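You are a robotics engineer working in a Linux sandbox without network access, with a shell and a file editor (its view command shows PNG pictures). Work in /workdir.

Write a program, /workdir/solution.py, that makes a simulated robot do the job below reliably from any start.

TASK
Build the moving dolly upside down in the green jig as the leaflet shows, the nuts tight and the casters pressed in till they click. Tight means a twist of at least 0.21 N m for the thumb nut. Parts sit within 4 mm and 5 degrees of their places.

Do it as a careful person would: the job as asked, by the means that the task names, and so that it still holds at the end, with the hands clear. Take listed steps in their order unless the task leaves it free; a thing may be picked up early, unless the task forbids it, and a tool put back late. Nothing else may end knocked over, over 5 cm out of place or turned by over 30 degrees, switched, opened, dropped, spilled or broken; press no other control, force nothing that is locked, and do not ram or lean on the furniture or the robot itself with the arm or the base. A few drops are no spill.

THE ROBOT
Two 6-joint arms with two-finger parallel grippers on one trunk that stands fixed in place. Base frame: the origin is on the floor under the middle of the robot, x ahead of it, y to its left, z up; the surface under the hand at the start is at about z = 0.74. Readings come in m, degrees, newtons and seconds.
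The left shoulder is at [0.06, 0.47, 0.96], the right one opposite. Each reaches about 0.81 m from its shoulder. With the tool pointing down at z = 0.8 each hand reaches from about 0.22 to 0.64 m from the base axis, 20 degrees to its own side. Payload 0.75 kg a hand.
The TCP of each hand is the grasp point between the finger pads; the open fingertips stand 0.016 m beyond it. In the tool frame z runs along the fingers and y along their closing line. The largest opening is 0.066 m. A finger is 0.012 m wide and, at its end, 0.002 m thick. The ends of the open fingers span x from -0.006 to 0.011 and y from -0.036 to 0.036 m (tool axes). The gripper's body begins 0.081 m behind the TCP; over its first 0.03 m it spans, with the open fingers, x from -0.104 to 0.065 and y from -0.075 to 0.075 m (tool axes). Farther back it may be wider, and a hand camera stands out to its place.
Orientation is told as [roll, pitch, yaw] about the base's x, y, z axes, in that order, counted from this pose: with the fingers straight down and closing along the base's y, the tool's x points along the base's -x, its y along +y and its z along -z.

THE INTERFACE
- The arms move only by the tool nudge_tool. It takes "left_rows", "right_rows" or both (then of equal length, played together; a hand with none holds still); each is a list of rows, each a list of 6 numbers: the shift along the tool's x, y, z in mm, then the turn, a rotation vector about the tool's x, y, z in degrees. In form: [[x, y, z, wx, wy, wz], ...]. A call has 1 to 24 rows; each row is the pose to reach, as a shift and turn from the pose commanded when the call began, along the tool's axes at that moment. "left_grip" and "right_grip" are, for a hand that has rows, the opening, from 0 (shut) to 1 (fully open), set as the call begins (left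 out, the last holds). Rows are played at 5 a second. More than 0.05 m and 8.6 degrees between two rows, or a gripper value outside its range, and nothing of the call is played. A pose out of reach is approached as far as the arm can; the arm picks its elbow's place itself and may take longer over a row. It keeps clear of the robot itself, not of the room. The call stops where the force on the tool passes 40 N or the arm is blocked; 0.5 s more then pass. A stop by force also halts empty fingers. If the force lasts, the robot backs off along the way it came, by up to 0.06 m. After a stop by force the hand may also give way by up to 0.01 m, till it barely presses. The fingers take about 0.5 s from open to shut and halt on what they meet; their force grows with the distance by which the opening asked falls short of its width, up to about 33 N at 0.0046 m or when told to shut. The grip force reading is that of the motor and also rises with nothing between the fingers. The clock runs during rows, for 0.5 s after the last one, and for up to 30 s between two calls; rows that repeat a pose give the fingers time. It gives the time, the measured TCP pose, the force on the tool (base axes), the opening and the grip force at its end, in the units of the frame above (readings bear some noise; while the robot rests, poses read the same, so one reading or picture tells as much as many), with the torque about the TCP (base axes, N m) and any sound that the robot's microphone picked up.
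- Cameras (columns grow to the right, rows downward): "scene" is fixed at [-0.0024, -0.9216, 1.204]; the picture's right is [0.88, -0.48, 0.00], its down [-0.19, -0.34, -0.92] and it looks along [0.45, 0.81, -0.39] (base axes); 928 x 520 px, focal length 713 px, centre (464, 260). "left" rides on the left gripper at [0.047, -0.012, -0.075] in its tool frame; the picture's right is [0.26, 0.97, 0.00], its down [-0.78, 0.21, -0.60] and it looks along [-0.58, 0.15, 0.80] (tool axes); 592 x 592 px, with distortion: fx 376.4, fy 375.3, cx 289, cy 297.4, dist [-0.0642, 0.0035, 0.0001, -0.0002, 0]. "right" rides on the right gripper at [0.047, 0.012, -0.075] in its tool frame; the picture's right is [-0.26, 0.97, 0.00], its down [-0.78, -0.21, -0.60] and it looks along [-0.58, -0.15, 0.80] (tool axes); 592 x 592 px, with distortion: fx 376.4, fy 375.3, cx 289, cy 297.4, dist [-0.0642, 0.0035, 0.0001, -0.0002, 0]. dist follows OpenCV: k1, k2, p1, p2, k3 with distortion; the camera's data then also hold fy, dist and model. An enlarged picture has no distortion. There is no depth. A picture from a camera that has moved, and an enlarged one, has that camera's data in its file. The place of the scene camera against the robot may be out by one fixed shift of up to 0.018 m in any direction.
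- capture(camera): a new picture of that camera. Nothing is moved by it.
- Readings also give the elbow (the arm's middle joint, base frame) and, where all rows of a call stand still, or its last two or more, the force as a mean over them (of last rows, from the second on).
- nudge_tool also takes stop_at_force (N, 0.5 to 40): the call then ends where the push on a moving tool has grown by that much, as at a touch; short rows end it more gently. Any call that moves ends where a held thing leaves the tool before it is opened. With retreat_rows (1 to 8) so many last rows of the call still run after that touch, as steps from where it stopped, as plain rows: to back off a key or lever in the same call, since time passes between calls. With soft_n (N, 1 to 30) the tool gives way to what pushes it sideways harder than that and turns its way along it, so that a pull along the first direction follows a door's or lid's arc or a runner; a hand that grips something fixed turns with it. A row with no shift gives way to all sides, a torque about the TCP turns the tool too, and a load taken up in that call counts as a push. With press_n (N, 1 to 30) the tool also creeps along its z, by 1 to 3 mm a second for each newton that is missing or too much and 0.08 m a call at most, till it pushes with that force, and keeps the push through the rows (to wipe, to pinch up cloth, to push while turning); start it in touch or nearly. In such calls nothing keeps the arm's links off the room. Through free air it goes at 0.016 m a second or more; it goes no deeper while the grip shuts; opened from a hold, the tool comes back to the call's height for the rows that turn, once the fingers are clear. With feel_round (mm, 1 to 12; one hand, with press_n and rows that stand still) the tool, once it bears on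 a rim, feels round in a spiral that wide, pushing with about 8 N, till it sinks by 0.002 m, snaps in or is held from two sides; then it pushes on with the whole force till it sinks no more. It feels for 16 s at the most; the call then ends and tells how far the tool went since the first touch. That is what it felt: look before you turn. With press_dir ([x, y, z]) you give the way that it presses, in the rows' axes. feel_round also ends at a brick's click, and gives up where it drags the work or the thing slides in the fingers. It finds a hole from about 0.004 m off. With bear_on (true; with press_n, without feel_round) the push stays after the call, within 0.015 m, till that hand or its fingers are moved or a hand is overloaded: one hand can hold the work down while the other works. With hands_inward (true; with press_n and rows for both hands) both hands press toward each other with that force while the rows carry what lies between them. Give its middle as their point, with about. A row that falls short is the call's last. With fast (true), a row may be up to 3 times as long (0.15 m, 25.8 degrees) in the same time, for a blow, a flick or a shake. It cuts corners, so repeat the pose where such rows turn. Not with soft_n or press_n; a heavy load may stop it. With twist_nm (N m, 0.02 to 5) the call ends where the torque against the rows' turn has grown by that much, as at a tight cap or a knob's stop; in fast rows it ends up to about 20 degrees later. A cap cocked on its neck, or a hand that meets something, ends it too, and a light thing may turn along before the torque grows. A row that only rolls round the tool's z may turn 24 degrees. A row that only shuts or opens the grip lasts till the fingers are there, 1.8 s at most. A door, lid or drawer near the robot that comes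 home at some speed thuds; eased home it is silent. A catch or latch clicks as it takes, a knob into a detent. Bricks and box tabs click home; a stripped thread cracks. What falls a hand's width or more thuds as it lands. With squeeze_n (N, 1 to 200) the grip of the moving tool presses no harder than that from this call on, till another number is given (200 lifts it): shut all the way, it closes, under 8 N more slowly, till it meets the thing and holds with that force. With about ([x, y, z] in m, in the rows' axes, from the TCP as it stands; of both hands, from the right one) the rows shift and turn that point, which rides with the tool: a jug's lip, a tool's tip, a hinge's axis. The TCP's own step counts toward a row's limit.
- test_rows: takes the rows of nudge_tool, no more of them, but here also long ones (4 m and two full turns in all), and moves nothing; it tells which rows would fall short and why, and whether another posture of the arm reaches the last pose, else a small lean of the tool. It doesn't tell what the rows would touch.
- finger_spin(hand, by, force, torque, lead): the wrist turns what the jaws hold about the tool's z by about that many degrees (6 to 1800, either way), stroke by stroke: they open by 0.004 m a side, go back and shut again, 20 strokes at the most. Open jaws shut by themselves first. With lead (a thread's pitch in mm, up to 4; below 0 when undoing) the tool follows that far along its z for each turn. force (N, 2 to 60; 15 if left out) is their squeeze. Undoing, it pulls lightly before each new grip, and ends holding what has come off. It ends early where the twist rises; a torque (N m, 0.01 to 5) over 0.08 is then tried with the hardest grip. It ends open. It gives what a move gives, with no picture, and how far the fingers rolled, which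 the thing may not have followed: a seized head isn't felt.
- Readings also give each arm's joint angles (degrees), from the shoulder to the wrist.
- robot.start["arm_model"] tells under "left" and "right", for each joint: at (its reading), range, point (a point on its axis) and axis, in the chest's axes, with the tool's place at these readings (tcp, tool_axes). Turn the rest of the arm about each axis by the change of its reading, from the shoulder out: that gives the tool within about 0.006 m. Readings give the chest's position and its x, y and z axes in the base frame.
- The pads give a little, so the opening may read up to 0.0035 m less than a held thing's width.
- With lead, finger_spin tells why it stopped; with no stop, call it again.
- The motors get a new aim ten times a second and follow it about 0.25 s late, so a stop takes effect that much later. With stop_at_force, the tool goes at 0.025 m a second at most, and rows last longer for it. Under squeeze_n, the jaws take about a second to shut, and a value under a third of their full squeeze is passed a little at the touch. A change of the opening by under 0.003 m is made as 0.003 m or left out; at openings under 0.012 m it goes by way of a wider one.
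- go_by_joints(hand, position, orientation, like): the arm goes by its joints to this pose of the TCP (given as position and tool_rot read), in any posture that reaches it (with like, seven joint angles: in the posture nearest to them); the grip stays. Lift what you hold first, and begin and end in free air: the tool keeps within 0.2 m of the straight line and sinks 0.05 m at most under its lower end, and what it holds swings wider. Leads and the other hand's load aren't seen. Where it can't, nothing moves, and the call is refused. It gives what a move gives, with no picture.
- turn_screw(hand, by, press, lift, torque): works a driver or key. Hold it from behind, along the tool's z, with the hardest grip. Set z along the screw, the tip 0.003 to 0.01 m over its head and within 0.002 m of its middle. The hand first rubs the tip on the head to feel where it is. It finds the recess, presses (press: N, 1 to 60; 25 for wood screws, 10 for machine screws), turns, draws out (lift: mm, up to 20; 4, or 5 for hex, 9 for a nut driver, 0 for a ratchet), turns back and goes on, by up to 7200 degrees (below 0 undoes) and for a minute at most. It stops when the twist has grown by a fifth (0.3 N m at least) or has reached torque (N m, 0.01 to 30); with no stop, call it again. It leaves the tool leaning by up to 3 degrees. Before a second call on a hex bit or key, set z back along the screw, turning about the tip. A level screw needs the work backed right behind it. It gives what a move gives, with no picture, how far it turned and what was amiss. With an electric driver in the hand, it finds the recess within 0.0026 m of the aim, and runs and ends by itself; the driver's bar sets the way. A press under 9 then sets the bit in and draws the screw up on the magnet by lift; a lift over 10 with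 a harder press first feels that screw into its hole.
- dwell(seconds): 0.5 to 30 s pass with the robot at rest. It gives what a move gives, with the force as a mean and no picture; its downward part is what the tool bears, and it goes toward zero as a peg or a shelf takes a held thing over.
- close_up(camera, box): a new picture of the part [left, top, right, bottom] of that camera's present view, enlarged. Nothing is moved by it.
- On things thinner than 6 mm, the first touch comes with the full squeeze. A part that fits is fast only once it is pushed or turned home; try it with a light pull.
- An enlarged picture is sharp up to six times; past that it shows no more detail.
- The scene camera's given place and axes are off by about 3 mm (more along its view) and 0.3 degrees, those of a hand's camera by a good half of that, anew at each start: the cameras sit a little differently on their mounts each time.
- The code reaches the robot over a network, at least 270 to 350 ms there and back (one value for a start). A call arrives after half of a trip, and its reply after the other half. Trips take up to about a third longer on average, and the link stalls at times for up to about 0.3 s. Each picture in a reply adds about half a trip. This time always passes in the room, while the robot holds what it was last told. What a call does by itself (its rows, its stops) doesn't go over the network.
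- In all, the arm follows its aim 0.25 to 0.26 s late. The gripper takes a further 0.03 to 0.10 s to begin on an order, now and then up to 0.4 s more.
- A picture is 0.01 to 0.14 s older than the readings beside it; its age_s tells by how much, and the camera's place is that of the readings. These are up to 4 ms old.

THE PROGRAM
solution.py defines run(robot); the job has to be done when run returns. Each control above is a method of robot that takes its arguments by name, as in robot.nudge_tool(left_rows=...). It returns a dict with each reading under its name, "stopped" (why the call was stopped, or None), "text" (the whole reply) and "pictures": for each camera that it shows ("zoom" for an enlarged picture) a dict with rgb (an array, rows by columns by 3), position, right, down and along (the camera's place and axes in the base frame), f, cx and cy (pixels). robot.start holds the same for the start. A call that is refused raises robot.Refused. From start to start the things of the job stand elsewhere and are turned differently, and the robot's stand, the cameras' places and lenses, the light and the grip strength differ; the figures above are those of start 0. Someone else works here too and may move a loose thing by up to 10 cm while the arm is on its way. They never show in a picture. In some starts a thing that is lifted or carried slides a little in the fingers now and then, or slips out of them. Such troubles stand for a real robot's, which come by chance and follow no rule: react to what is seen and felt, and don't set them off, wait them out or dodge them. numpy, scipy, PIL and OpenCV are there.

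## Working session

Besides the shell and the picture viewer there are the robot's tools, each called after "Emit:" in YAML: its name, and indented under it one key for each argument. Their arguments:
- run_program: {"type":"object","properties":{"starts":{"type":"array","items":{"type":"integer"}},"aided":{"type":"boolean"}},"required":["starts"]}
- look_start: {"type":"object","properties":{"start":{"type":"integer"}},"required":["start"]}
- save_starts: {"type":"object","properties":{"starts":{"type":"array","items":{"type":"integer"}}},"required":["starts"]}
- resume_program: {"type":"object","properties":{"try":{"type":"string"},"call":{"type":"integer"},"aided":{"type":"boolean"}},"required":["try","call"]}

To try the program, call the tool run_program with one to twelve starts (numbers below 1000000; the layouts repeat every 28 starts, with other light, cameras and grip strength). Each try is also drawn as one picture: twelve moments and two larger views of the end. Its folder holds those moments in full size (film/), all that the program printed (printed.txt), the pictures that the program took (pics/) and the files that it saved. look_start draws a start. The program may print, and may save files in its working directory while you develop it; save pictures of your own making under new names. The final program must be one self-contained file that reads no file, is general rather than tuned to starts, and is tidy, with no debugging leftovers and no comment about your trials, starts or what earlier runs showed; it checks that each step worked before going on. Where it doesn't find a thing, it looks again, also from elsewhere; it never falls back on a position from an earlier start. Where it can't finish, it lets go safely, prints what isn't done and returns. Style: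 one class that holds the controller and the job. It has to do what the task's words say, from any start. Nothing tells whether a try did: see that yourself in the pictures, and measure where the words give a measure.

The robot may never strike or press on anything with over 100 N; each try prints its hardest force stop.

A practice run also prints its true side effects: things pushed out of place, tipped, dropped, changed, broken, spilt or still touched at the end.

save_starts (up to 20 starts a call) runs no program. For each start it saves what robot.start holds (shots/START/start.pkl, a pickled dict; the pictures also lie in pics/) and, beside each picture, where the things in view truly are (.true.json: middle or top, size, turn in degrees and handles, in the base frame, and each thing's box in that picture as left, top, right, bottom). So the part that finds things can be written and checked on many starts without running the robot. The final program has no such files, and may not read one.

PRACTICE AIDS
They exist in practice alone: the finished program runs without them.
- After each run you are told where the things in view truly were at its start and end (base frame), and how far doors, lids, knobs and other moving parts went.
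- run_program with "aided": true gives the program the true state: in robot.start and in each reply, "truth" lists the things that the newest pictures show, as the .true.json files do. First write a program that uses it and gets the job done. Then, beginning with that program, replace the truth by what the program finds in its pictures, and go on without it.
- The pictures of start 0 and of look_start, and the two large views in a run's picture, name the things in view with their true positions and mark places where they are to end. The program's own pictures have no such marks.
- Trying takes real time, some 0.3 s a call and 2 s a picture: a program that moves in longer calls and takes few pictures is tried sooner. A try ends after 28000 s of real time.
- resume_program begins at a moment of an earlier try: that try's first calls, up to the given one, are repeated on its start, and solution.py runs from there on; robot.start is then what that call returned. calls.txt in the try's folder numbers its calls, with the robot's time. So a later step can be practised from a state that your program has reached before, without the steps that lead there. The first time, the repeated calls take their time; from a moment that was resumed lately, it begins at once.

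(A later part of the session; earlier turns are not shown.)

Emit:
run_program:
  starts: [29,31,34,35,36,38,39,42,43,47,51,52]

```text
start 29: the program ran to its end; ended at 1919 s after 884 calls; force stops 0; side effects: none; picture: runs/035_start29/film.png
truly, at the start (base frame, m): middle slat middle [0.625, -0.126, 0.759], turned -3.0 degrees; carpeted rail middle [0.379, -0.319, 0.767], turned -90.0 degrees; long board middle [0.495, 0.145, 0.749], turned 1.0 degrees; carpeted rail middle [0.514, 0.361, 0.767], turned 51.0 degrees; long board middle [0.473, 0.223, 0.749], turned 2.0 degrees; washer middle [0.36, -0.492, 0.757], turned -90.0 degrees; washer middle [0.42, -0.492, 0.757], turned -90.0 degrees; washer middle [0.48, -0.492, 0.757], turned -90.0 degrees; washer middle [0.524, -0.495, 0.753], turned -90.0 degrees; thumb nut middle [0.63, -0.283, 0.747], turned -17.0 degrees; caster middle [0.545, -0.293, 0.755], turned -92.0 degrees; thumb nut middle [0.429, -0.443, 0.747], turned 120.0 degrees; caster middle [0.284, -0.465, 0.755], turned -34.0 degrees; thumb nut middle [0.62, -0.494, 0.747], turned 113.0 degrees; caster middle [0.622, -0.389, 0.755], turned -4.0 degrees; thumb nut middle [0.533, -0.454, 0.747], turned 163.0 degrees
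truly, at the end (base frame, m): middle slat middle [0.445, -0.077, 0.771], turned 90.0 degrees; carpeted rail middle [0.446, -0.177, 0.779], turned -90.0 degrees; long board middle [0.523, -0.077, 0.783], turned -89.0 degrees; carpeted rail middle [0.444, 0.022, 0.779], turned -90.0 degrees; long board middle [0.367, -0.077, 0.783], turned 90.0 degrees; washer middle [0.366, 0.023, 0.793], turned -165.0 degrees; washer middle [0.368, -0.177, 0.793], turned -60.0 degrees; washer middle [0.523, 0.022, 0.793], turned -111.0 degrees; thumb nut middle [0.522, 0.022, 0.801], turned -47.0 degrees; caster middle [0.521, 0.061, 0.808], turned -88.0 degrees; thumb nut middle [0.366, 0.023, 0.801], turned 102.0 degrees; caster middle [0.368, -0.223, 0.808], turned -90.0 degrees; thumb nut middle [0.368, -0.177, 0.801], turned 171.0 degrees; caster middle [0.366, 0.061, 0.808], turned -90.0 degrees; thumb nut middle [0.524, -0.177, 0.801], turned 171.0 degrees; caster middle [0.525, -0.223, 0.808], turned -90.0 degrees

start 31: the program ran to its end; ended at 1990 s after 877 calls; force stops 0; side effects: none; picture: runs/035_start31/film.png
truly, at the start (base frame, m): middle slat middle [0.621, -0.078, 0.759], turned 0.0 degrees; carpeted rail middle [0.405, -0.306, 0.767], turned -90.0 degrees; long board middle [0.464, 0.135, 0.749], turned -7.0 degrees; carpeted rail middle [0.525, 0.321, 0.767], turned -81.0 degrees; long board middle [0.46, 0.225, 0.749], turned 0.0 degrees; washer middle [0.36, -0.493, 0.757], turned -90.0 degrees; washer middle [0.42, -0.492, 0.757], turned -88.0 degrees; washer middle [0.497, -0.496, 0.753], turned -91.0 degrees; washer middle [0.54, -0.493, 0.757], turned -90.0 degrees; thumb nut middle [0.711, -0.48, 0.747], turned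 -73.0 degrees; caster middle [0.281, -0.39, 0.755], turned 147.0 degrees; thumb nut middle [0.615, -0.287, 0.747], turned 118.0 degrees; caster middle [0.286, -0.475, 0.755], turned -119.0 degrees; thumb nut middle [0.594, -0.346, 0.747], turned -89.0 degrees; caster middle [0.698, -0.367, 0.755], turned 39.0 degrees; thumb nut middle [0.637, -0.464, 0.747], turned 82.0 degrees
truly, at the end (base frame, m): middle slat middle [0.445, -0.077, 0.771], turned -90.0 degrees; carpeted rail middle [0.446, -0.177, 0.779], turned -90.0 degrees; long board middle [0.523, -0.077, 0.783], turned -89.0 degrees; carpeted rail middle [0.445, 0.022, 0.779], turned -90.0 degrees; long board middle [0.368, -0.076, 0.783], turned -90.0 degrees; washer middle [0.367, 0.024, 0.793], turned 90.0 degrees; washer middle [0.368, -0.176, 0.793], turned -80.0 degrees; washer middle [0.524, -0.177, 0.793], turned -55.0 degrees; washer middle [0.524, 0.021, 0.793], turned -84.0 degrees; thumb nut middle [0.368, -0.177, 0.801], turned -75.0 degrees; caster middle [0.368, 0.062, 0.808], turned -90.0 degrees; thumb nut middle [0.523, 0.022, 0.801], turned 101.0 degrees; caster middle [0.368, -0.222, 0.808], turned -91.0 degrees; thumb nut middle [0.367, 0.023, 0.801], turned -4.0 degrees; caster middle [0.525, -0.223, 0.808], turned -90.0 degrees; thumb nut middle [0.524, -0.177, 0.801], turned 102.0 degrees

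start 34: the program ran to its end; ended at 810 s after 335 calls; force stops 0; side effects: none; picture: runs/035_start34/film.png
truly, at the start (base frame, m): middle slat middle [0.622, -0.071, 0.759], turned 5.0 degrees; carpeted rail middle [0.401, -0.314, 0.767], turned -90.0 degrees; long board middle [0.438, 0.137, 0.749], turned -5.0 degrees; carpeted rail middle [0.456, 0.333, 0.767], turned -75.0 degrees; long board middle [0.475, 0.228, 0.749], turned -3.0 degrees; washer middle [0.36, -0.493, 0.757], turned -90.0 degrees; washer middle [0.42, -0.493, 0.757], turned -90.0 degrees; washer middle [0.48, -0.493, 0.757], turned -90.0 degrees; washer middle [0.524, -0.497, 0.753], turned -85.0 degrees; thumb nut middle [0.732, -0.37, 0.747], turned 28.0 degrees; caster middle [0.363, -0.225, 0.771], turned 78.0 degrees; thumb nut middle [0.605, -0.226, 0.747], turned 179.0 degrees; caster middle [0.637, -0.488, 0.755], turned 75.0 degrees; thumb nut middle [0.419, -0.444, 0.747], turned 129.0 degrees; caster middle [0.516, -0.44, 0.755], turned -98.0 degrees; thumb nut middle [0.62, -0.306, 0.747], turned -50.0 degrees
truly, at the end (base frame, m): middle slat middle [0.436, -0.353, 0.76], turned -69.0 degrees; carpeted rail middle [0.445, -0.177, 0.779], turned -90.0 degrees; long board middle [0.438, 0.137, 0.749], turned -5.0 degrees; carpeted rail middle [0.456, 0.333, 0.767], turned -75.0 degrees; long board middle [0.475, 0.228, 0.749], turned -3.0 degrees; washer middle [0.36, -0.493, 0.757], turned -90.0 degrees; washer middle [0.42, -0.493, 0.757], turned -90.0 degrees; washer middle [0.48, -0.493, 0.757], turned -90.0 degrees; washer middle [0.524, -0.497, 0.753], turned -85.0 degrees; thumb nut middle [0.732, -0.37, 0.747], turned 28.0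 degrees; caster middle [0.491, -0.398, 0.776], turned 0.0 degrees; thumb nut middle [0.605, -0.226, 0.747], turned 179.0 degrees; caster middle [0.637, -0.488, 0.755], turned 75.0 degrees; thumb nut middle [0.419, -0.444, 0.747], turned 129.0 degrees; caster middle [0.516, -0.44, 0.755], turned -98.0 degrees; thumb nut middle [0.62, -0.306, 0.747], turned -50.0 degrees
Stopped because the fingers missed the slat. Not done: the rails and the slat; the boards; the washers; the nuts; the casters.

start 35: the program ran to its end; ended at 1971 s after 901 calls; force stops 0; side effects: none; picture: runs/035_start35/film.png
truly, at the start (base frame, m): middle slat middle [0.596, -0.033, 0.759], turned 2.0 degrees; carpeted rail middle [0.375, -0.302, 0.767], turned -83.0 degrees; long board middle [0.433, 0.144, 0.749], turned 3.0 degrees; carpeted rail middle [0.5, 0.34, 0.767], turned 87.0 degrees; long board middle [0.551, 0.252, 0.749], turned 2.0 degrees; washer middle [0.376, -0.497, 0.753], turned -97.0 degrees; washer middle [0.42, -0.493, 0.757], turned -90.0 degrees; washer middle [0.48, -0.493, 0.757], turned -90.0 degrees; washer middle [0.54, -0.493, 0.757], turned -90.0 degrees; thumb nut middle [0.561, -0.454, 0.747], turned -36.0 degrees; caster middle [0.306, -0.507, 0.756], turned 158.0 degrees; thumb nut middle [0.455, -0.46, 0.747], turned 100.0 degrees; caster middle [0.554, -0.262, 0.755], turned 69.0 degrees; thumb nut middle [0.57, -0.529, 0.747], turned 174.0 degrees; caster middle [0.351, -0.45, 0.76], turned -141.0 degrees; thumb nut middle [0.559, -0.33, 0.747], turned 60.0 degrees
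truly, at the end (base frame, m): middle slat middle [0.445, -0.077, 0.771], turned 90.0 degrees; carpeted rail middle [0.446, -0.177, 0.779], turned -90.0 degrees; long board middle [0.523, -0.078, 0.783], turned 91.0 degrees; carpeted rail middle [0.445, 0.022, 0.779], turned -90.0 degrees; long board middle [0.367, -0.078, 0.783], turned -90.0 degrees; washer middle [0.367, -0.176, 0.793], turned -81.0 degrees; washer middle [0.367, 0.022, 0.793], turned -135.0 degrees; washer middle [0.522, 0.022, 0.793], turned -89.0 degrees; thumb nut middle [0.524, -0.178, 0.801], turned -47.0 degrees; caster middle [0.368, -0.224, 0.808], turned -90.0 degrees; thumb nut middle [0.367, 0.022, 0.801], turned -153.0 degrees; caster middle [0.521, 0.06, 0.808], turned -90.0 degrees; thumb nut middle [0.368, -0.177, 0.801], turned 171.0 degrees; caster middle [0.367, 0.06, 0.808], turned -90.0 degrees; thumb nut middle [0.523, 0.022, 0.801], turned 97.0 degrees; caster middle [0.525, -0.224, 0.808], turned -90.0 degrees
/workdir/dev/job.py:1801: UserWarning: Gimbal lock detected. Setting third angle to zero since it is not possible to uniquely determine all angles.
  self.note("fetch", thing.kind, arm.name, grip, width, ends[0])

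start 36: the program ran to its end; ended at 2205 s after 977 calls; force stops 1, the hardest at 41 N; side effects: none; picture: runs/035_start36/film.png
truly, at the start (base frame, m): middle slat middle [0.624, -0.057, 0.759], turned 4.0 degrees; carpeted rail middle [0.405, -0.306, 0.767], turned -90.0 degrees; long board middle [0.482, 0.142, 0.749], turned -3.0 degrees; carpeted rail middle [0.392, 0.322, 0.767], turned -88.0 degrees; long board middle [0.48, 0.233, 0.749], turned 5.0 degrees; washer middle [0.36, -0.493, 0.757], turned -90.0 degrees; washer middle [0.42, -0.493, 0.757], turned -90.0 degrees; washer middle [0.464, -0.492, 0.753], turned -85.0 degrees; washer middle [0.523, -0.494, 0.753], turned -93.0 degrees; thumb nut middle [0.714, -0.327, 0.747], turned 53.0 degrees; caster middle [0.287, -0.143, 0.755], turned -43.0 degrees; thumb nut middle [0.61, -0.275, 0.747], turned 38.0 degrees; caster middle [0.475, -0.215, 0.771], turned 98.0 degrees; thumb nut middle [0.609, -0.453, 0.747], turned 157.0 degrees; caster middle [0.702, -0.502, 0.755], turned 38.0 degrees; thumb nut middle [0.447, -0.445, 0.747], turned -102.0 degrees
truly, at the end (base frame, m): middle slat middle [0.445, -0.077, 0.771], turned -90.0 degrees; carpeted rail middle [0.446, -0.177, 0.779], turned -90.0 degrees; long board middle [0.523, -0.077, 0.783], turned -89.0 degrees; carpeted rail middle [0.444, 0.022, 0.779], turned 90.0 degrees; long board middle [0.367, -0.077, 0.783], turned -89.0 degrees; washer middle [0.366, 0.022, 0.793], turned -180.0 degrees; washer middle [0.368, -0.178, 0.793], turned -88.0 degrees; washer middle [0.522, 0.022, 0.793], turned 105.0 degrees; thumb nut middle [0.524, -0.177, 0.801], turned 30.0 degrees; caster middle [0.521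, 0.061, 0.808], turned -90.0 degrees; thumb nut middle [0.522, 0.022, 0.801], turned -46.0 degrees; caster middle [0.365, 0.061, 0.808], turned -90.0 degrees; thumb nut middle [0.368, -0.177, 0.801], turned -154.0 degrees; caster middle [0.369, -0.223, 0.808], turned -90.0 degrees; thumb nut middle [0.366, 0.023, 0.801], turned -148.0 degrees; caster middle [0.525, -0.223, 0.808], turned -91.0 degrees

start 38: the program ran to its end; ended at 1806 s after 806 calls; force stops 0; side effects: none; picture: runs/035_start38/film.png
truly, at the start (base frame, m): middle slat middle [0.61, -0.028, 0.759], turned -2.0 degrees; carpeted rail middle [0.378, -0.335, 0.767], turned 89.0 degrees; long board middle [0.493, 0.133, 0.749], turned 1.0 degrees; carpeted rail middle [0.434, 0.318, 0.767], turned 95.0 degrees; long board middle [0.505, 0.227, 0.749], turned -176.0 degrees; washer middle [0.36, -0.493, 0.757], turned -90.0 degrees; washer middle [0.42, -0.493, 0.757], turned -90.0 degrees; washer middle [0.496, -0.491, 0.753], turned -95.0 degrees; washer middle [0.54, -0.492, 0.76], turned -41.0 degrees; thumb nut middle [0.732, -0.398, 0.747], turned -110.0 degrees; caster middle [0.561, -0.298, 0.755], turned 120.0 degrees; thumb nut middle [0.331, -0.269, 0.747], turned 61.0 degrees; caster middle [0.462, -0.258, 0.755], turned 28.0 degrees; thumb nut middle [0.657, -0.375, 0.747], turned 142.0 degrees; caster middle [0.676, -0.49, 0.755], turned 117.0 degrees; thumb nut middle [0.266, -0.17, 0.747], turned -174.0 degrees
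truly, at the end (base frame, m): middle slat middle [0.446, -0.077, 0.771], turned 90.0 degrees; carpeted rail middle [0.446, -0.177, 0.779], turned 90.0 degrees; long board middle [0.524, -0.078, 0.783], turned -89.0 degrees; carpeted rail middle [0.445, 0.022, 0.779], turned -90.0 degrees; long board middle [0.368, -0.077, 0.783], turned 90.0 degrees; washer middle [0.367, 0.022, 0.793], turned -165.0 degrees; washer middle [0.368, -0.177, 0.793], turned -76.0 degrees; washer middle [0.523, 0.022, 0.793], turned -62.0 degrees; washer middle [0.524, -0.177, 0.793], turned -31.0 degrees; thumb nut middle [0.368, -0.177, 0.801], turned -42.0 degrees; caster middle [0.367, 0.061, 0.808], turned -90.0 degrees; thumb nut middle [0.367, 0.023, 0.801], turned 173.0 degrees; caster middle [0.522, 0.06, 0.808], turned -90.0 degrees; thumb nut middle [0.524, -0.177, 0.801], turned 142.0 degrees; caster middle [0.369, -0.223, 0.808], turned -90.0 degrees; thumb nut middle [0.523, 0.022, 0.801], turned 173.0 degrees

start 39: the program ran to its end; ended at 1938 s after 867 calls; force stops 0; side effects: none; picture: runs/035_start39/film.png
truly, at the start (base frame, m): middle slat middle [0.612, -0.16, 0.759], turned -1.0 degrees; carpeted rail middle [0.444, -0.314, 0.767], turned -92.0 degrees; long board middle [0.476, 0.144, 0.749], turned 4.0 degrees; carpeted rail middle [0.454, 0.323, 0.767], turned 94.0 degrees; long board middle [0.474, 0.242, 0.749], turned 0.0 degrees; washer middle [0.36, -0.493, 0.757], turned -90.0 degrees; washer middle [0.42, -0.493, 0.757], turned -90.0 degrees; washer middle [0.48, -0.493, 0.757], turned -90.0 degrees; washer middle [0.541, -0.493, 0.757], turned -82.0 degrees; thumb nut middle [0.618, -0.472, 0.747], turned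 153.0 degrees; caster middle [0.269, -0.352, 0.755], turned -52.0 degrees; thumb nut middle [0.651, -0.391, 0.747], turned 51.0 degrees; caster middle [0.304, -0.503, 0.755], turned 161.0 degrees; thumb nut middle [0.405, -0.456, 0.747], turned 147.0 degrees; caster middle [0.516, -0.484, 0.765], turned -101.0 degrees; thumb nut middle [0.749, -0.405, 0.747], turned -6.0 degrees
truly, at the end (base frame, m): middle slat middle [0.445, -0.077, 0.771], turned -90.0 degrees; carpeted rail middle [0.446, -0.177, 0.779], turned -90.0 degrees; long board middle [0.523, -0.077, 0.783], turned -89.0 degrees; carpeted rail middle [0.445, 0.022, 0.779], turned -90.0 degrees; long board middle [0.368, -0.078, 0.783], turned -90.0 degrees; washer middle [0.367, 0.023, 0.793], turned 106.0 degrees; washer middle [0.369, -0.177, 0.793], turned -85.0 degrees; washer middle [0.524, -0.178, 0.793], turned -51.0 degrees; washer middle [0.522, 0.022, 0.793], turned 173.0 degrees; thumb nut middle [0.524, -0.178, 0.801], turned 175.0 degrees; caster middle [0.367, 0.061, 0.808], turned -90.0 degrees; thumb nut middle [0.523, 0.022, 0.801], turned 88.0 degrees; caster middle [0.525, -0.223, 0.808], turned -90.0 degrees; thumb nut middle [0.367, 0.022, 0.801], turned -151.0 degrees; caster middle [0.368, -0.223, 0.808], turned -91.0 degrees; thumb nut middle [0.368, -0.177, 0.801], turned 66.0 degrees

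start 42: the program ran to its end; ended at 2014 s after 904 calls; force stops 0; side effects: none; picture: runs/035_start42/film.png
truly, at the start (base frame, m): middle slat middle [0.615, -0.063, 0.759], turned 1.0 degrees; carpeted rail middle [0.391, -0.295, 0.767], turned -100.0 degrees; long board middle [0.444, 0.142, 0.749], turned -1.0 degrees; carpeted rail middle [0.394, 0.342, 0.767], turned -80.0 degrees; long board middle [0.579, 0.227, 0.749], turned 0.0 degrees; washer middle [0.36, -0.492, 0.759], turned -90.0 degrees; washer middle [0.415, -0.49, 0.759], turned -106.0 degrees; washer middle [0.464, -0.495, 0.753], turned -93.0 degrees; washer middle [0.54, -0.492, 0.757], turned -90.0 degrees; thumb nut middle [0.567, -0.307, 0.747], turned -116.0 degrees; caster middle [0.292, -0.182, 0.755], turned 149.0 degrees; thumb nut middle [0.603, -0.242, 0.747], turned 147.0 degrees; caster middle [0.682, -0.38, 0.755], turned -121.0 degrees; thumb nut middle [0.732, -0.46, 0.747], turned 100.0 degrees; caster middle [0.5, -0.439, 0.755], turned 49.0 degrees; thumb nut middle [0.654, -0.467, 0.747], turned 1.0 degrees
truly, at the end (base frame, m): middle slat middle [0.445, -0.077, 0.771], turned 90.0 degrees; carpeted rail middle [0.446, -0.177, 0.779], turned -90.0 degrees; long board middle [0.523, -0.077, 0.783], turned -89.0 degrees; carpeted rail middle [0.444, 0.023, 0.779], turned 89.0 degrees; long board middle [0.366, -0.077, 0.783], turned -90.0 degrees; washer middle [0.368, -0.177, 0.793], turned -67.0 degrees; washer middle [0.524, -0.177, 0.793], turned 98.0 degrees; washer middle [0.365, 0.023, 0.793], turned 87.0 degrees; washer middle [0.522, 0.022, 0.793], turned -114.0 degrees; thumb nut middle [0.366, 0.023, 0.801], turned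 -4.0 degrees; caster middle [0.521, 0.061, 0.808], turned -90.0 degrees; thumb nut middle [0.522, 0.022, 0.801], turned 65.0 degrees; caster middle [0.367, -0.222, 0.808], turned -90.0 degrees; thumb nut middle [0.368, -0.177, 0.801], turned 172.0 degrees; caster middle [0.525, -0.223, 0.808], turned -91.0 degrees; thumb nut middle [0.524, -0.177, 0.801], turned 26.0 degrees

start 43: the program ran to its end; ended at 2491 s after 1096 calls; force stops 1, the hardest at 40 N; side effects: none; picture: runs/035_start43/film.png
truly, at the start (base frame, m): middle slat middle [0.661, -0.096, 0.759], turned 1.0 degrees; carpeted rail middle [0.46, -0.261, 0.767], turned -90.0 degrees; long board middle [0.486, 0.226, 0.749], turned 2.0 degrees; carpeted rail middle [0.435, 0.414, 0.767], turned -110.0 degrees; long board middle [0.524, 0.301, 0.749], turned 180.0 degrees; washer middle [0.41, -0.442, 0.757], turned -90.0 degrees; washer middle [0.47, -0.442, 0.757], turned -90.0 degrees; washer middle [0.548, -0.444, 0.753], turned -85.0 degrees; washer middle [0.59, -0.442, 0.757], turned -90.0 degrees; thumb nut middle [0.76, -0.44, 0.747], turned 16.0 degrees; caster middle [0.372, -0.373, 0.776], turned 37.0 degrees; thumb nut middle [0.351, -0.434, 0.747], turned -52.0 degrees; caster middle [0.347, -0.117, 0.755], turned -47.0 degrees; thumb nut middle [0.664, -0.253, 0.747], turned -72.0 degrees; caster middle [0.546, -0.393, 0.755], turned 48.0 degrees; thumb nut middle [0.763, -0.382, 0.747], turned 18.0 degrees
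truly, at the end (base frame, m): middle slat middle [0.494, -0.027, 0.771], turned -90.0 degrees; carpeted rail middle [0.496, -0.127, 0.779], turned -90.0 degrees; long board middle [0.572, -0.027, 0.783], turned -90.0 degrees; carpeted rail middle [0.494, 0.072, 0.779], turned 90.0 degrees; long board middle [0.416, -0.028, 0.783], turned -89.0 degrees; washer middle [0.416, 0.072, 0.793], turned -143.0 degrees; washer middle [0.573, -0.127, 0.793], turned -105.0 degrees; washer middle [0.418, -0.127, 0.793], turned 81.0 degrees; washer middle [0.572, 0.073, 0.793], turned -112.0 degrees; thumb nut middle [0.418, -0.127, 0.801], turned -6.0 degrees; caster middle [0.415, 0.111, 0.808], turned -90.0 degrees; thumb nut middle [0.416, 0.072, 0.801], turned 174.0 degrees; caster middle [0.571, 0.111, 0.808], turned -88.0 degrees; thumb nut middle [0.574, -0.127, 0.801], turned -77.0 degrees; caster middle [0.418, -0.173, 0.808], turned -90.0 degrees; thumb nut middle [0.572, 0.072, 0.801], turned 149.0 degrees

start 47: the program ran to its end; ended at 1845 s after 801 calls; force stops 0; side effects: none; picture: runs/035_start47/film.png
truly, at the start (base frame, m): middle slat middle [0.613, -0.099, 0.759], turned -3.0 degrees; carpeted rail middle [0.405, -0.304, 0.767], turned -89.0 degrees; long board middle [0.557, 0.134, 0.749], turned -2.0 degrees; carpeted rail middle [0.465, 0.364, 0.767], turned -119.0 degrees; long board middle [0.474, 0.229, 0.749], turned -1.0 degrees; washer middle [0.36, -0.492, 0.757], turned -90.0 degrees; washer middle [0.42, -0.492, 0.757], turned -90.0 degrees; washer middle [0.464, -0.496, 0.753], turned -95.0 degrees; washer middle [0.54, -0.492, 0.757], turned -90.0 degrees; thumb nut middle [0.711, -0.493, 0.747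], turned -95.0 degrees; caster middle [0.292, -0.213, 0.755], turned -22.0 degrees; thumb nut middle [0.66, -0.374, 0.747], turned -70.0 degrees; caster middle [0.287, -0.375, 0.755], turned 167.0 degrees; thumb nut middle [0.461, -0.456, 0.747], turned 68.0 degrees; caster middle [0.443, -0.211, 0.771], turned 79.0 degrees; thumb nut middle [0.733, -0.426, 0.747], turned -52.0 degrees
truly, at the end (base frame, m): middle slat middle [0.445, -0.078, 0.771], turned -90.0 degrees; carpeted rail middle [0.445, -0.177, 0.779], turned -90.0 degrees; long board middle [0.523, -0.077, 0.783], turned -89.0 degrees; carpeted rail middle [0.444, 0.022, 0.779], turned 90.0 degrees; long board middle [0.367, -0.077, 0.783], turned -90.0 degrees; washer middle [0.366, 0.023, 0.793], turned -164.0 degrees; washer middle [0.523, -0.177, 0.793], turned 10.0 degrees; washer middle [0.522, 0.023, 0.793], turned -91.0 degrees; thumb nut middle [0.367, -0.177, 0.801], turned -120.0 degrees; caster middle [0.521, 0.061, 0.808], turned -89.0 degrees; thumb nut middle [0.522, 0.023, 0.801], turned -118.0 degrees; caster middle [0.368, -0.223, 0.808], turned -91.0 degrees; thumb nut middle [0.366, 0.022, 0.801], turned 135.0 degrees; caster middle [0.524, -0.223, 0.808], turned -90.0 degrees; thumb nut middle [0.523, -0.178, 0.801], turned -77.0 degrees; caster middle [0.366, 0.061, 0.808], turned -90.0 degrees

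start 51: the program ran to its end; ended at 2189 s after 1029 calls; force stops 0; side effects: none; picture: runs/035_start51/film.png
truly, at the start (base frame, m): middle slat middle [0.655, -0.106, 0.759], turned -2.0 degrees; carpeted rail middle [0.459, -0.313, 0.767], turned -90.0 degrees; long board middle [0.469, 0.14, 0.749], turned 7.0 degrees; carpeted rail middle [0.42, 0.348, 0.767], turned -89.0 degrees; long board middle [0.478, 0.231, 0.749], turned -2.0 degrees; washer middle [0.36, -0.493, 0.757], turned -90.0 degrees; washer middle [0.42, -0.493, 0.757], turned -90.0 degrees; washer middle [0.48, -0.493, 0.757], turned -90.0 degrees; washer middle [0.54, -0.493, 0.757], turned -90.0 degrees; thumb nut middle [0.563, -0.456, 0.747], turned 32.0 degrees; caster middle [0.544, -0.265, 0.759], turned 15.0 degrees; thumb nut middle [0.582, -0.544, 0.747], turned -167.0 degrees; caster middle [0.312, -0.292, 0.755], turned 6.0 degrees; thumb nut middle [0.285, -0.47, 0.747], turned 153.0 degrees; caster middle [0.648, -0.337, 0.755], turned -125.0 degrees; thumb nut middle [0.613, -0.251, 0.747], turned 173.0 degrees
truly, at the end (base frame, m): middle slat middle [0.445, -0.077, 0.771], turned -90.0 degrees; carpeted rail middle [0.446, -0.177, 0.779], turned -90.0 degrees; long board middle [0.523, -0.078, 0.783], turned -89.0 degrees; carpeted rail middle [0.444, 0.022, 0.779], turned 90.0 degrees; long board middle [0.367, -0.077, 0.783], turned 91.0 degrees; washer middle [0.366, 0.022, 0.793], turned -165.0 degrees; washer middle [0.367, -0.177, 0.793], turned -61.0 degrees; washer middle [0.523, -0.177, 0.793], turned -17.0 degrees; washer middle [0.522, 0.022, 0.793], turned -65.0 degrees; thumb nut middle [0.368, -0.177, 0.801], turned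 24.0 degrees; caster middle [0.521, 0.061, 0.808], turned -89.0 degrees; thumb nut middle [0.524, -0.178, 0.801], turned 178.0 degrees; caster middle [0.365, 0.061, 0.808], turned -90.0 degrees; thumb nut middle [0.366, 0.023, 0.801], turned 68.0 degrees; thumb nut middle [0.522, 0.022, 0.801], turned -110.0 degrees; caster middle [0.368, -0.223, 0.808], turned -90.0 degrees

start 52: the program ran to its end; ended at 464 s after 187 calls; force stops 0; side effects: none; picture: runs/035_start52/film.png
truly, at the start (base frame, m): middle slat middle [0.613, -0.075, 0.759], turned 1.0 degrees; carpeted rail middle [0.413, -0.284, 0.767], turned -90.0 degrees; long board middle [0.447, 0.136, 0.749], turned 0.0 degrees; carpeted rail middle [0.482, 0.364, 0.767], turned -46.0 degrees; long board middle [0.56, 0.218, 0.749], turned 176.0 degrees; washer middle [0.36, -0.493, 0.757], turned -90.0 degrees; washer middle [0.42, -0.493, 0.757], turned -90.0 degrees; washer middle [0.48, -0.493, 0.757], turned -90.0 degrees; washer middle [0.54, -0.493, 0.757], turned -90.0 degrees; thumb nut middle [0.596, -0.297, 0.747], turned -98.0 degrees; caster middle [0.318, -0.437, 0.755], turned -113.0 degrees; thumb nut middle [0.452, -0.452, 0.747], turned -171.0 degrees; caster middle [0.496, -0.376, 0.776], turned -99.0 degrees; thumb nut middle [0.585, -0.229, 0.747], turned 139.0 degrees; caster middle [0.776, -0.448, 0.755], turned 130.0 degrees; thumb nut middle [0.661, -0.417, 0.747], turned 85.0 degrees
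truly, at the end (base frame, m): middle slat middle [0.63, -0.014, 0.759], turned 1.0 degrees; carpeted rail middle [0.445, -0.177, 0.779], turned -90.0 degrees; long board middle [0.351, 0.252, 0.749], turned 90.0 degrees; carpeted rail middle [0.482, 0.364, 0.767], turned -46.0 degrees; long board middle [0.56, 0.218, 0.749], turned 176.0 degrees; washer middle [0.36, -0.493, 0.757], turned -90.0 degrees; washer middle [0.42, -0.493, 0.757], turned -90.0 degrees; washer middle [0.48, -0.493, 0.757], turned -90.0 degrees; washer middle [0.54, -0.493, 0.757], turned -90.0 degrees; thumb nut middle [0.596, -0.297, 0.747], turned -98.0 degrees; caster middle [0.318, -0.437, 0.755], turned -113.0 degrees; thumb nut middle [0.452, -0.452, 0.747], turned -171.0 degrees; caster middle [0.496, -0.376, 0.776], turned -99.0 degrees; thumb nut middle [0.585, -0.229, 0.747], turned 139.0 degrees; caster middle [0.776, -0.448, 0.755], turned 130.0 degrees; thumb nut middle [0.661, -0.417, 0.747], turned 85.0 degrees
Stopped because no arm can take the slat where it has to go. Not done: the rails and the slat; the boards; the washers; the nuts; the casters.
```

```bash
cd /workdir; dev/sm 035
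```

```text
== 035_start29
66|137 MARK survey; +rail; 98|203 !slat is not where it was; +slat; +rail; 229|434 MARK lay_bars; +board; +board; 297|574 MARK lay_boards; +washer; +washer; +washer; +washer; 386|734 MARK lay_washers; +nut; +nut; +nut; +nut; 649|1443 MARK screw_nuts; ~snap; +caster; ~snap; +caster; ~snap; +caster; ~snap; +caster; 883|1914 MARK press_casters; 
== 035_start31
66|138 MARK survey; +rail; +slat; +rail; 150|298 MARK lay_bars; +board; +board; 221|451 MARK lay_boards; +washer; +washer; +washer; +washer; 303|599 MARK lay_washers; +nut; +nut; 449|1013 !nut is not where it was; +nut; +nut; 578|1345 MARK screw_nuts; 606|1412 !caster does not go in; 610|1421 !right arm was stopped: held thing left tool; commanded pose ; ~snap; +caster; ~snap; +caster; ~snap; +caster; 800|1825 !right arm was stopped: held thing left tool; commanded pose ; ~snap; +caster; 876|1984 MARK press_casters; 
== 035_start34
66|140 MARK survey; 66|140 clear caster <-82.4 -160.0 20.7 | -6.3 36.3 78.2>; +rail; 129|273 !right arm was stopped: held thing left tool; commanded pose i; 208|479 !fingers missed slat; 230|540 !fingers missed slat; 247|585 !fingers missed slat; 264|629 !fingers missed slat; 280|669 !fingers missed slat; 296|709 !fingers missed slat; 313|756 !fingers missed slat; 329|794 !fingers missed slat; 
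== 035_start35
66|136 MARK survey; +rail; +slat; +rail; 183|357 MARK lay_bars; +board; +board; 253|498 MARK lay_boards; 253|498 clear caster <-97.4 -358.7 13.3 | -60.3 18.0 -141.6>; +washer; +washer; +washer; +washer; 405|792 MARK lay_washers; +nut; +nut; +nut; +nut; 654|1462 MARK screw_nuts; ~snap; +caster; ~snap; +caster; ~snap; +caster; 833|1833 !right arm was stopped: held thing left tool; commanded pose ; ~snap; +caster; 900|1965 MARK press_casters; 
== 035_start36
66|143 MARK survey; 66|143 clear caster <30.9 -152.3 23.9 | 5.7 52.7 98.0>; +rail; +slat; +rail; 192|405 MARK lay_bars; +board; 240|511 !board is not where it was; 304|632 !board does not go in; +board; 354|734 MARK lay_boards; +washer; +washer; +washer; +washer; 442|902 MARK lay_washers; 539|1194 !left arm was stopped: force on tool passed its limit at 41 N; +nut; +nut; +nut; +nut; 744|1710 MARK screw_nuts; ~snap; +caster; ~snap; +caster; ~snap; +caster; ~snap; +caster; 976|2199 MARK press_casters; 
== 035_start38
66|134 MARK survey; +rail; +slat; +rail; 157|323 MARK lay_bars; +board; +board; 228|474 MARK lay_boards; 228|474 clear caster <115.4 -373.6 14.7 | -64.6 16.9 152.1>; 248|520 !washer is not where it was; +washer; +washer; +washer; +washer; 333|672 MARK lay_washers; +nut; +nut; +nut; +nut; 599|1366 MARK screw_nuts; ~snap; +caster; ~snap; +caster; ~snap; +caster; ~snap; +caster; 805|1801 MARK press_casters; 
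== 035_start39
66|137 MARK survey; +rail; +slat; +rail; 153|311 MARK lay_bars; +board; +board; 224|463 MARK lay_boards; +washer; +washer; 274|563 !fingers missed washer; +washer; +washer; 320|643 MARK lay_washers; +nut; +nut; +nut; +nut; 601|1380 MARK screw_nuts; ~snap; +caster; ~snap; +caster; 740|1668 !caster does not go in; ~snap; +caster; ~snap; +caster; 866|1933 MARK press_casters; 
== 035_start42
66|137 MARK survey; +rail; 172|344 !slat does not go in; +slat; +rail; 251|502 MARK lay_bars; +board; +board; 325|655 MARK lay_boards; 325|655 clear caster <-68.4 -362.8 14.4 | -81.2 -8.7 -143.5>; +washer; +washer; +washer; +washer; 451|896 MARK lay_washers; +nut; +nut; +nut; +nut; 699|1595 MARK screw_nuts; ~snap; +caster; ~snap; +caster; ~snap; +caster; ~snap; +caster; 903|2008 MARK press_casters; 
== 035_start43
67|137 MARK survey; +rail; 87|199 clear nut <168.5 -226.1 7.1 | 0.6 0.7 -15.8>; 102|227 !slat was hemmed in; +slat; +rail; 191|393 MARK lay_bars; 239|481 !board does not go in; +board; +board; 320|638 MARK lay_boards; 346|687 !washer does not lie in its place; +washer; +washer; +washer; +washer; 521|1086 MARK lay_washers; +nut; +nut; +nut; +nut; 861|2000 MARK screw_nuts; ~snap; +caster; ~snap; +caster; ~snap; +caster; ~snap; +caster; 1095|2486 MARK press_casters; 
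== 035_start47
67|141 MARK survey; 67|141 clear caster <-6.7 -148.1 24.4 | 5.2 53.1 78.1>; +rail; +slat; +rail; 162|353 MARK lay_bars; +board; +board; 233|508 MARK lay_boards; +washer; +washer; +washer; +washer; 314|657 MARK lay_washers; +nut; +nut; +nut; +nut; 578|1367 MARK screw_nuts; 590|1396 !left arm was stopped: held thing left tool; commanded pose i; ~snap; +caster; ~snap; +caster; ~snap; +caster; ~snap; +caster; 800|1839 MARK press_casters; 
== 035_start51
66|135 MARK survey; +rail; +slat; +rail; 173|340 MARK lay_bars; +board; +board; 371|675 MARK lay_boards; +washer; +washer; +washer; +washer; 451|813 MARK lay_washers; +nut; +nut; +nut; +nut; 748|1594 MARK screw_nuts; 748|1594 clear caster <217.9 -264.4 16.1 | 93.1 0.6 -124.5>; 784|1672 !caster was hemmed in; ~snap; +caster; 847|1807 !right arm was stopped: held thing left tool; commanded pose ; ~snap; +caster; ~snap; +caster; 972|2069 !right arm was stopped: held thing left tool; commanded pose ; ~snap; +caster; 1028|2184 MARK press_casters; 
== 035_start52
67|138 MARK survey; +rail; 89|196 !slat is not where it was; 114|266 clear board <1.5 213.6 -0.5 | -0.2 -0.0 -0.5>; 136|315 !slat was hemmed in; 146|341 !no arm can take slat where it has to go; 162|390 !no arm can take slat where it has to go; 162|390 !no arm can take slat where it has to go; 170|413 !no arm can take slat where it has to go; 170|413 !no arm can take slat where it has to go; 178|436 !no arm can take slat where it has to go; 178|436 !no arm can take slat where it has to go; 186|458 !no arm can take slat where it has to go; 
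```

```bash
cd /workdir; W=170 dev/lg 035_start34 | awk '$1>=118 && $1<=232' | grep -v follow | head -120
```

```text
119 254s near slat 0.61 <-18.6 -219.6 -0.4 | -1.0 -0.0 -179.8>
119 254s plans 0.00 0.00 False 0
119 254s fetch slat right <-3.0 0.0 23.0 | 180.0 0.0 -0.0> 40.00 <0.0 0.0 12.0 | 0.0 0.0 0.0>
121 259s refit slat 0.78 240 <-12.3 -218.7 -1.0 | -1.2 0.1 -179.7> [6.3 0.9 -0.6 | 0.20 -0.14 0.09]
125 266s closed 39.20 33.10 [-0.6 0.9 0.1 | -0.01 0.03 0.30]
127 269s held slat 39.20 0.79 278 <-11.3 -219.7 27.7 | -0.5 -0.2 -179.6> [2.2 -0.8 -0.4 | -0.32 0.11 -0.24]
127 269s bring 0.04 <0.0 0.0 12.0 | 0.0 0.0 180.0>
128 272s   >> nudge_tool stopped in row 6 (right hand): the held thing left the tool; the commanded pose is now the measured one
129 273s TROUBLE the right arm was stopped: stopped in row 6 (right hand): the held thing left the tool; the commanded pose is now the measured one
138 293s near slat 0.11 <-6.7 -123.9 103.1 | 0.1 1.9 179.3>
138 293s seek slat 0.40 <-1.6 -106.4 41.4 | -3.5 0.1 0.0>
145 315s near slat 0.07 <2.5 -116.4 100.7 | 5.2 5.2 178.7>
145 315s near nut 0.66 <159.7 -149.2 7.1 | -0.4 -0.0 28.3>
145 315s near slat 0.31 <1.3 -104.6 43.0 | -9.3 -0.4 -0.2>
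145 315s seek slat 0.18 <-3.7 -96.7 42.1 | 26.6 0.0 -1.3>
152 335s near slat 0.08 <4.5 -121.2 105.4 | 5.0 4.5 178.5>
152 335s seek slat 0.38 <-5.7 -277.1 0.3 | 0.3 0.1 -4.0>
159 357s near caster 0.63 <85.9 -360.8 16.2 | 93.2 0.2 -97.6>
159 357s near caster 0.53 <40.8 -320.4 20.4 | 0.4 0.5 0.4>
159 357s near slat 0.00 None
159 357s seek slat 0.37 <57.0 -131.0 52.3 | -16.0 16.8 162.8>
186 407s seek slat 0.37 <-0.7 -106.6 41.6 | -4.3 0.8 0.1>
193 430s near slat 0.00 <8.9 -196.3 115.3 | -0.8 -4.2 -176.1>
193 430s near nut 0.74 <159.6 -149.2 7.1 | -0.1 0.2 48.7>
193 430s near slat 0.25 <-1.5 -102.5 42.4 | -6.0 -2.7 -0.8>
193 430s seek slat 0.36 <-5.1 -96.5 38.6 | 11.6 0.2 -0.1>
193 430s seek slat 0.30 <-16.6 303.1 43.1 | 17.1 -0.5 -2.7>
200 456s near board 0.80 <28.8 305.3 -1.3 | 1.8 -0.1 177.3>
200 456s near board 0.75 <-8.4 214.1 -0.8 | 0.6 -0.1 174.9>
200 456s near rail 0.54 <9.7 413.1 -2.6 | 2.4 -1.0 15.0>
200 456s near slat 0.19 <-13.8 309.2 45.9 | 11.2 -1.6 -2.9>
200 456s seek slat 0.52 <-27.1 217.7 30.9 | 30.8 -0.1 174.9>
200 456s plans 12.67 12.67 False 0
200 456s fetch slat left <-30.6 1.3 23.3 | 173.1 -29.8 3.5> 40.00 <0.0 0.0 12.0 | 0.0 0.0 0.0>
202 467s refit slat 0.56 325 <-26.9 219.5 30.1 | 27.8 -2.0 173.8> [0.1 1.8 -0.8 | 3.22 1.57 -1.15]
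206 475s closed 0.00 22.90 [-0.2 -0.5 -0.1 | -0.37 -0.10 0.06]
208 479s TROUBLE the fingers missed the slat
216 496s near board 0.77 <29.1 305.8 -1.1 | -1.6 0.1 177.2>
216 496s near board 0.76 <-8.1 213.5 -0.4 | 1.0 -0.1 174.9>
216 496s near slat 0.24 <-25.4 213.1 32.9 | 30.8 0.5 175.0>
216 496s seek slat 0.40 <-48.1 224.7 31.9 | -24.5 0.9 175.1>
222 516s near board 0.72 <29.2 306.6 -1.7 | -2.0 0.0 177.2>
222 516s near board 0.76 <-8.0 214.3 -0.6 | -0.5 -0.2 174.9>
222 516s near slat 0.21 <-26.0 219.4 42.4 | 20.2 0.2 175.1>
222 516s near slat 0.34 <-47.7 225.8 28.7 | -26.9 -0.1 175.0>
222 516s seek slat 0.44 <38.9 303.4 26.1 | -29.8 3.5 175.3>
222 516s plans 9.22 9.22 False 0
222 516s fetch slat left <32.6 -1.1 21.3 | 172.2 -39.7 -175.0> 40.00 <0.0 0.0 12.0 | 0.0 0.0 0.0>
224 528s refit slat 0.59 364 <40.3 303.7 26.1 | -27.3 2.8 176.1> [1.4 0.3 0.0 | -2.41 0.88 0.61]
228 536s closed 0.00 25.40 [0.6 -0.9 0.3 | -0.05 0.08 -0.13]
230 540s TROUBLE the fingers missed the slat
```

```bash
cd /workdir; W=170 dev/lg 035_start52 | awk '$1>=66' | grep -v follow | head -90
```

```text
67 138s leaflet <233.1 -61.3 -0.0 | 0.1 0.8 4.4> 0.76
67 138s board <1.5 213.6 -0.5 | -0.2 -0.0 -0.5> 0.77
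67 138s board <114.4 295.7 -0.4 | -0.3 -0.1 175.7> 0.72
67 138s rack <5.0 -319.8 0.1 | -0.2 -0.1 0.0> 0.67
67 138s rail <-31.2 -206.2 -0.7 | -0.1 -0.0 -0.3> 0.70
67 138s rail <37.0 442.1 -0.7 | 0.1 0.1 44.1> 0.66
67 138s slat <168.5 2.3 -0.3 | 0.1 -0.1 91.4> 0.69
67 138s holder <4.8 -415.1 0.1 | -0.1 -0.1 0.0> 0.53
67 138s caster <131.9 -360.6 16.4 | 93.5 -2.7 -96.1> 0.75
67 138s caster <-110.5 -361.5 15.9 | 92.7 -0.1 -112.9> 0.68
67 138s caster <321.3 -382.7 16.9 | 92.5 0.5 130.5> 0.67
67 138s nut <140.2 -151.1 7.8 | 0.1 -0.2 13.4> 0.76
67 138s nut <216.7 -339.3 8.0 | 0.1 0.4 -7.3> 0.75
67 138s nut <150.7 -219.2 7.8 | 0.1 -0.1 -5.5> 0.74
67 138s nut <7.5 -374.1 7.6 | 0.2 0.2 -9.8> 0.73
67 138s washer <95.1 -414.4 17.6 | -1.0 -0.4 0.1> 0.80
67 138s washer <-24.7 -414.5 17.6 | 0.2 -1.6 -0.0> 0.79
67 138s washer <-84.6 -414.6 17.4 | 1.2 -0.5 -0.0> 0.78
67 138s washer <35.1 -414.6 18.0 | 0.4 -0.4 -0.1> 0.77
67 138s seek caster 0.52 <52.6 -288.6 22.3 | 0.2 -50.0 80.3>
67 138s caster <52.6 -288.6 22.3 | 0.2 -50.0 80.3> 0.52
67 138s MARK survey call 67
67 138s plans 0.00 0.00 False 0
67 138s fetch rail right <3.0 0.0 23.0 | 180.0 0.0 180.0> 56.00 <0.0 -100.0 12.0 | 0.0 0.0 0.0>
70 164s refit rail 0.72 333 <-30.3 -205.7 -0.1 | -0.0 -0.1 -0.5> [0.9 0.5 0.6 | 0.10 -0.05 -0.15]
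74 172s closed 55.70 26.20 [-0.5 0.7 0.3 | 0.33 -0.01 -0.01]
76 174s held rail 55.70 0.79 408 <-31.4 -203.8 28.6 | -0.2 -0.4 -0.1> [0.2 -0.8 0.3 | -0.16 -0.27 0.12]
76 174s bring 0.02 <0.0 -100.0 12.0 | 0.0 0.0 0.0>
78 177s held rail 55.70 0.76 408 <-3.3 -102.4 41.1 | -0.4 0.5 0.1> [0.0 -0.1 -0.1 | -0.06 -0.07 0.02]
78 177s offset 0.70 111 [0.4 0.1 0.2 | 0.00 -0.04 -0.07]
82 183s held rail 55.70 0.78 410 <1.0 -99.1 15.9 | -0.2 -0.0 -0.3> [-0.1 0.0 0.1 | -0.02 0.04 -0.02]
82 183s over [0.5 0.7 3.7 | -0.15 0.03 -0.20]
82 183s tap [0. 0. 0.] [0.53 0.74] 3.97 -0.11
84 185s held rail 55.70 0.78 408 <1.6 -98.6 12.7 | -0.2 -0.2 -0.1> [-0.0 -0.0 -0.0 | -0.03 -0.08 0.00]
84 185s over [0.7 0.5 0.6 | -0.18 -0.16 0.19]
87 189s refit rail 0.72 327 <1.6 -98.7 12.4 | 0.2 -0.0 -0.1> [0.6 0.5 0.2 | 0.24 0.03 0.20]
87 189s offset 0.71 155 [0.6 0.2 -0.1 | 0.00 -0.02 -0.11]
87 189s laid rail [1.0 1.1 0.5 | 0.24 0.01 0.04]
87 189s DONE rail
87 189s plans 12.92 12.85 False 0
87 189s fetch slat right <-50.6 1.3 23.3 | 173.1 -29.8 3.5> 40.00 <-17.6 -197.8 0.0 | 0.0 0.0 0.0>
89 196s refit slat 0.01 208 <167.1 2.3 -0.3 | 0.0 -0.1 91.2> [-1.4 -0.1 -0.0 | 0.01 -0.05 -0.24]
89 196s TROUBLE the slat is not where it was
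99 220s near nut 0.73 <140.6 -151.0 8.1 | 0.5 -0.5 -18.0>
99 220s near slat 0.22 <192.2 15.1 4.2 | -0.3 2.5 94.5>
99 220s seek slat 0.41 <195.0 64.5 0.2 | 0.1 0.0 90.8>
107 244s near board 0.37 <-0.2 225.2 4.7 | -2.9 -3.0 -2.7>
107 244s near slat 0.24 <189.4 14.0 6.3 | -1.6 3.6 93.2>
107 244s near slat 0.36 <193.1 63.5 -1.2 | -1.6 -1.7 92.2>
107 244s seek slat 0.34 <191.2 64.5 0.8 | -0.1 0.4 92.9>
114 266s near slat 0.21 <190.9 15.3 4.6 | -0.7 3.7 94.0>
114 266s seek slat 0.77 <185.6 64.6 -0.6 | -0.2 -0.2 90.9>
114 266s plans inf inf False 0
114 266s plans inf inf True 0
114 266s plans inf inf True 1
114 266s clear board <1.5 213.6 -0.5 | -0.2 -0.0 -0.5>
121 284s near board 0.81 <114.3 296.4 -0.8 | -0.4 0.1 175.7>
121 284s near slat 0.34 <195.9 65.3 3.5 | 2.3 -1.2 91.2>
121 284s near board 0.74 <1.4 214.0 -0.5 | 0.7 0.0 -0.5>
121 284s plans 0.00 0.00 False 0
121 284s fetch board left <3.0 0.0 23.0 | 180.0 0.0 180.0> 50.00 <119.3 220.3 0.0 | 0.0 0.0 0.0>
123 292s refit board 0.82 314 <1.8 214.1 -0.8 | 0.3 -0.1 -0.5> [0.5 0.0 -0.3 | -0.40 -0.14 -0.07]
127 299s closed 49.90 25.80 [0.3 -0.4 -0.4 | -0.27 -0.05 -0.12]
129 302s held board 49.90 0.81 383 <0.9 212.9 21.8 | -0.2 -0.3 -0.6> [-0.1 0.2 -0.0 | -0.62 -0.18 -0.03]
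129 302s bring 0.07 <-96.0 330.5 0.0 | 0.0 0.0 90.0>
131 307s held board 49.90 0.79 384 <-96.2 330.2 30.8 | -0.0 0.1 89.4> [-0.0 -0.0 -0.0 | -0.01 -0.10 0.00]
136 315s near board 0.70 <-94.6 336.6 -1.2 | -1.3 0.0 90.0>
136 315s TROUBLE the slat was hemmed in
146 341s near slat 0.77 <185.7 64.0 -0.7 | -0.4 -0.3 90.9>
146 341s plans inf inf False 0
146 341s plans inf inf True 0
146 341s TROUBLE no arm can take the slat where it has to go
154 364s near slat 0.36 <195.4 64.5 0.7 | -1.2 0.2 90.7>
154 364s seek slat 0.36 <195.3 64.4 0.4 | 0.1 0.1 90.8>
162 390s near slat 0.78 <185.6 64.5 -0.3 | -0.4 -0.3 90.9>
162 390s near slat 0.00 None
162 390s seek slat 0.78 <185.5 64.5 -0.2 | -0.2 -0.2 90.9>
162 390s plans inf inf False 0
162 390s plans inf inf True 0
162 390s TROUBLE no arm can take the slat where it has to go
162 390s plans inf inf False 0
162 390s plans inf inf True 0
162 390s TROUBLE no arm can take the slat where it has to go
170 413s near slat 0.77 <185.7 64.3 -0.6 | -0.4 -0.5 91.0>
170 413s plans inf inf False 0
170 413s plans inf inf True 0
170 413s TROUBLE no arm can take the slat where it has to go
170 413s plans inf inf False 0
170 413s plans inf inf True 0
170 413s TROUBLE no arm can take the slat where it has to go
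```

```bash
cd /workdir; cat dev/ov.py | head -50; ls runs/035_start34/v01[2-9]* runs/035_start34/v020*; ls runs/035_start52/v01[3-6]*; S=330 C=4 python3 dev/ov.py 035_start34 134 136 138 148 150 152 155 157
```

```text
"""ov.py RUN n[:x0,y0,w] ... : views with the logged poses of that call (held/refit) and the jig"""
import sys,re; sys.path.insert(0,'/workdir/dev')
from harness import *
def P(s):
    x=list(map(float,s.replace('|','').split())); return pose(x[:3],Rotation.from_euler('xyz',x[3:],degrees=True).as_matrix())
def logged(run,n):
    out=[]
    for l in open(f'/workdir/runs/{run}/log.txt'):
        m=re.match(r' *(\d+) .* (held|refit|near) (\w+) .*?<(.*?)>',l)
        if m and int(m[1])==n: out.append((FORMS[m[3]],P(m[4])))
    return out[-1:]
if __name__=='__main__':
    ims=[]; run=sys.argv[1]; S=int(os.environ.get('S',480))
    for a in sys.argv[2:]:
        if 'start' in a: run=a; continue
        n=int(a.split(':')[0]); c=list(map(int,a.split(':')[1].split(','))) if ':' in a else (0,0,640)
        import glob; n=min((int(f[-8:-4]) for f in glob.glob(f'/workdir/runs/{run}/v*.pkl')),key=lambda k:abs(k-n))
        ims.append(overlay(load_view(f'/workdir/runs/{run}/v{n:04d}.pkl'),logged(run,n)+[(JIG,np.eye(4))]*int(os.environ.get('J',0)),S/c[2],c,blind=False))
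    sheet(ims,int(os.environ.get('C',3)))
runs/035_start34/v0121.pkl
runs/035_start34/v0127.pkl
runs/035_start34/v0134.pkl
runs/035_start34/v0136.pkl
runs/035_start34/v0138.pkl
runs/035_start34/v0141.pkl
runs/035_start34/v0143.pkl
runs/035_start34/v0145.pkl
runs/035_start34/v0148.pkl
runs/035_start34/v0150.pkl
runs/035_start34/v0152.pkl
runs/035_start34/v0155.pkl
runs/035_start34/v0157.pkl
runs/035_start34/v0159.pkl
runs/035_start34/v0161.pkl
runs/035_start34/v0163.pkl
runs/035_start34/v0165.pkl
runs/035_start34/v0167.pkl
runs/035_start34/v0169.pkl
runs/035_start34/v0171.pkl
runs/035_start34/v0173.pkl
runs/035_start34/v0175.pkl
runs/035_start34/v0178.pkl
runs/035_start34/v0180.pkl
runs/035_start34/v0182.pkl
runs/035_start34/v0184.pkl
runs/035_start34/v0186.pkl
runs/035_start34/v0189.pkl
runs/035_start34/v0191.pkl
runs/035_start34/v0193.pkl
runs/035_start34/v0196.pkl
runs/035_start34/v0198.pkl
runs/035_start34/v0200.pkl
runs/035_start34/v0202.pkl
runs/035_start52/v0131.pkl
runs/035_start52/v0136.pkl
runs/035_start52/v0142.pkl
runs/035_start52/v0144.pkl
runs/035_start52/v0146.pkl
runs/035_start52/v0149.pkl
runs/035_start52/v0152.pkl
runs/035_start52/v0154.pkl
runs/035_start52/v0157.pkl
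runs/035_start52/v0160.pkl
runs/035_start52/v0162.pkl
runs/035_start52/v0165.pkl
runs/035_start52/v0168.pkl
```

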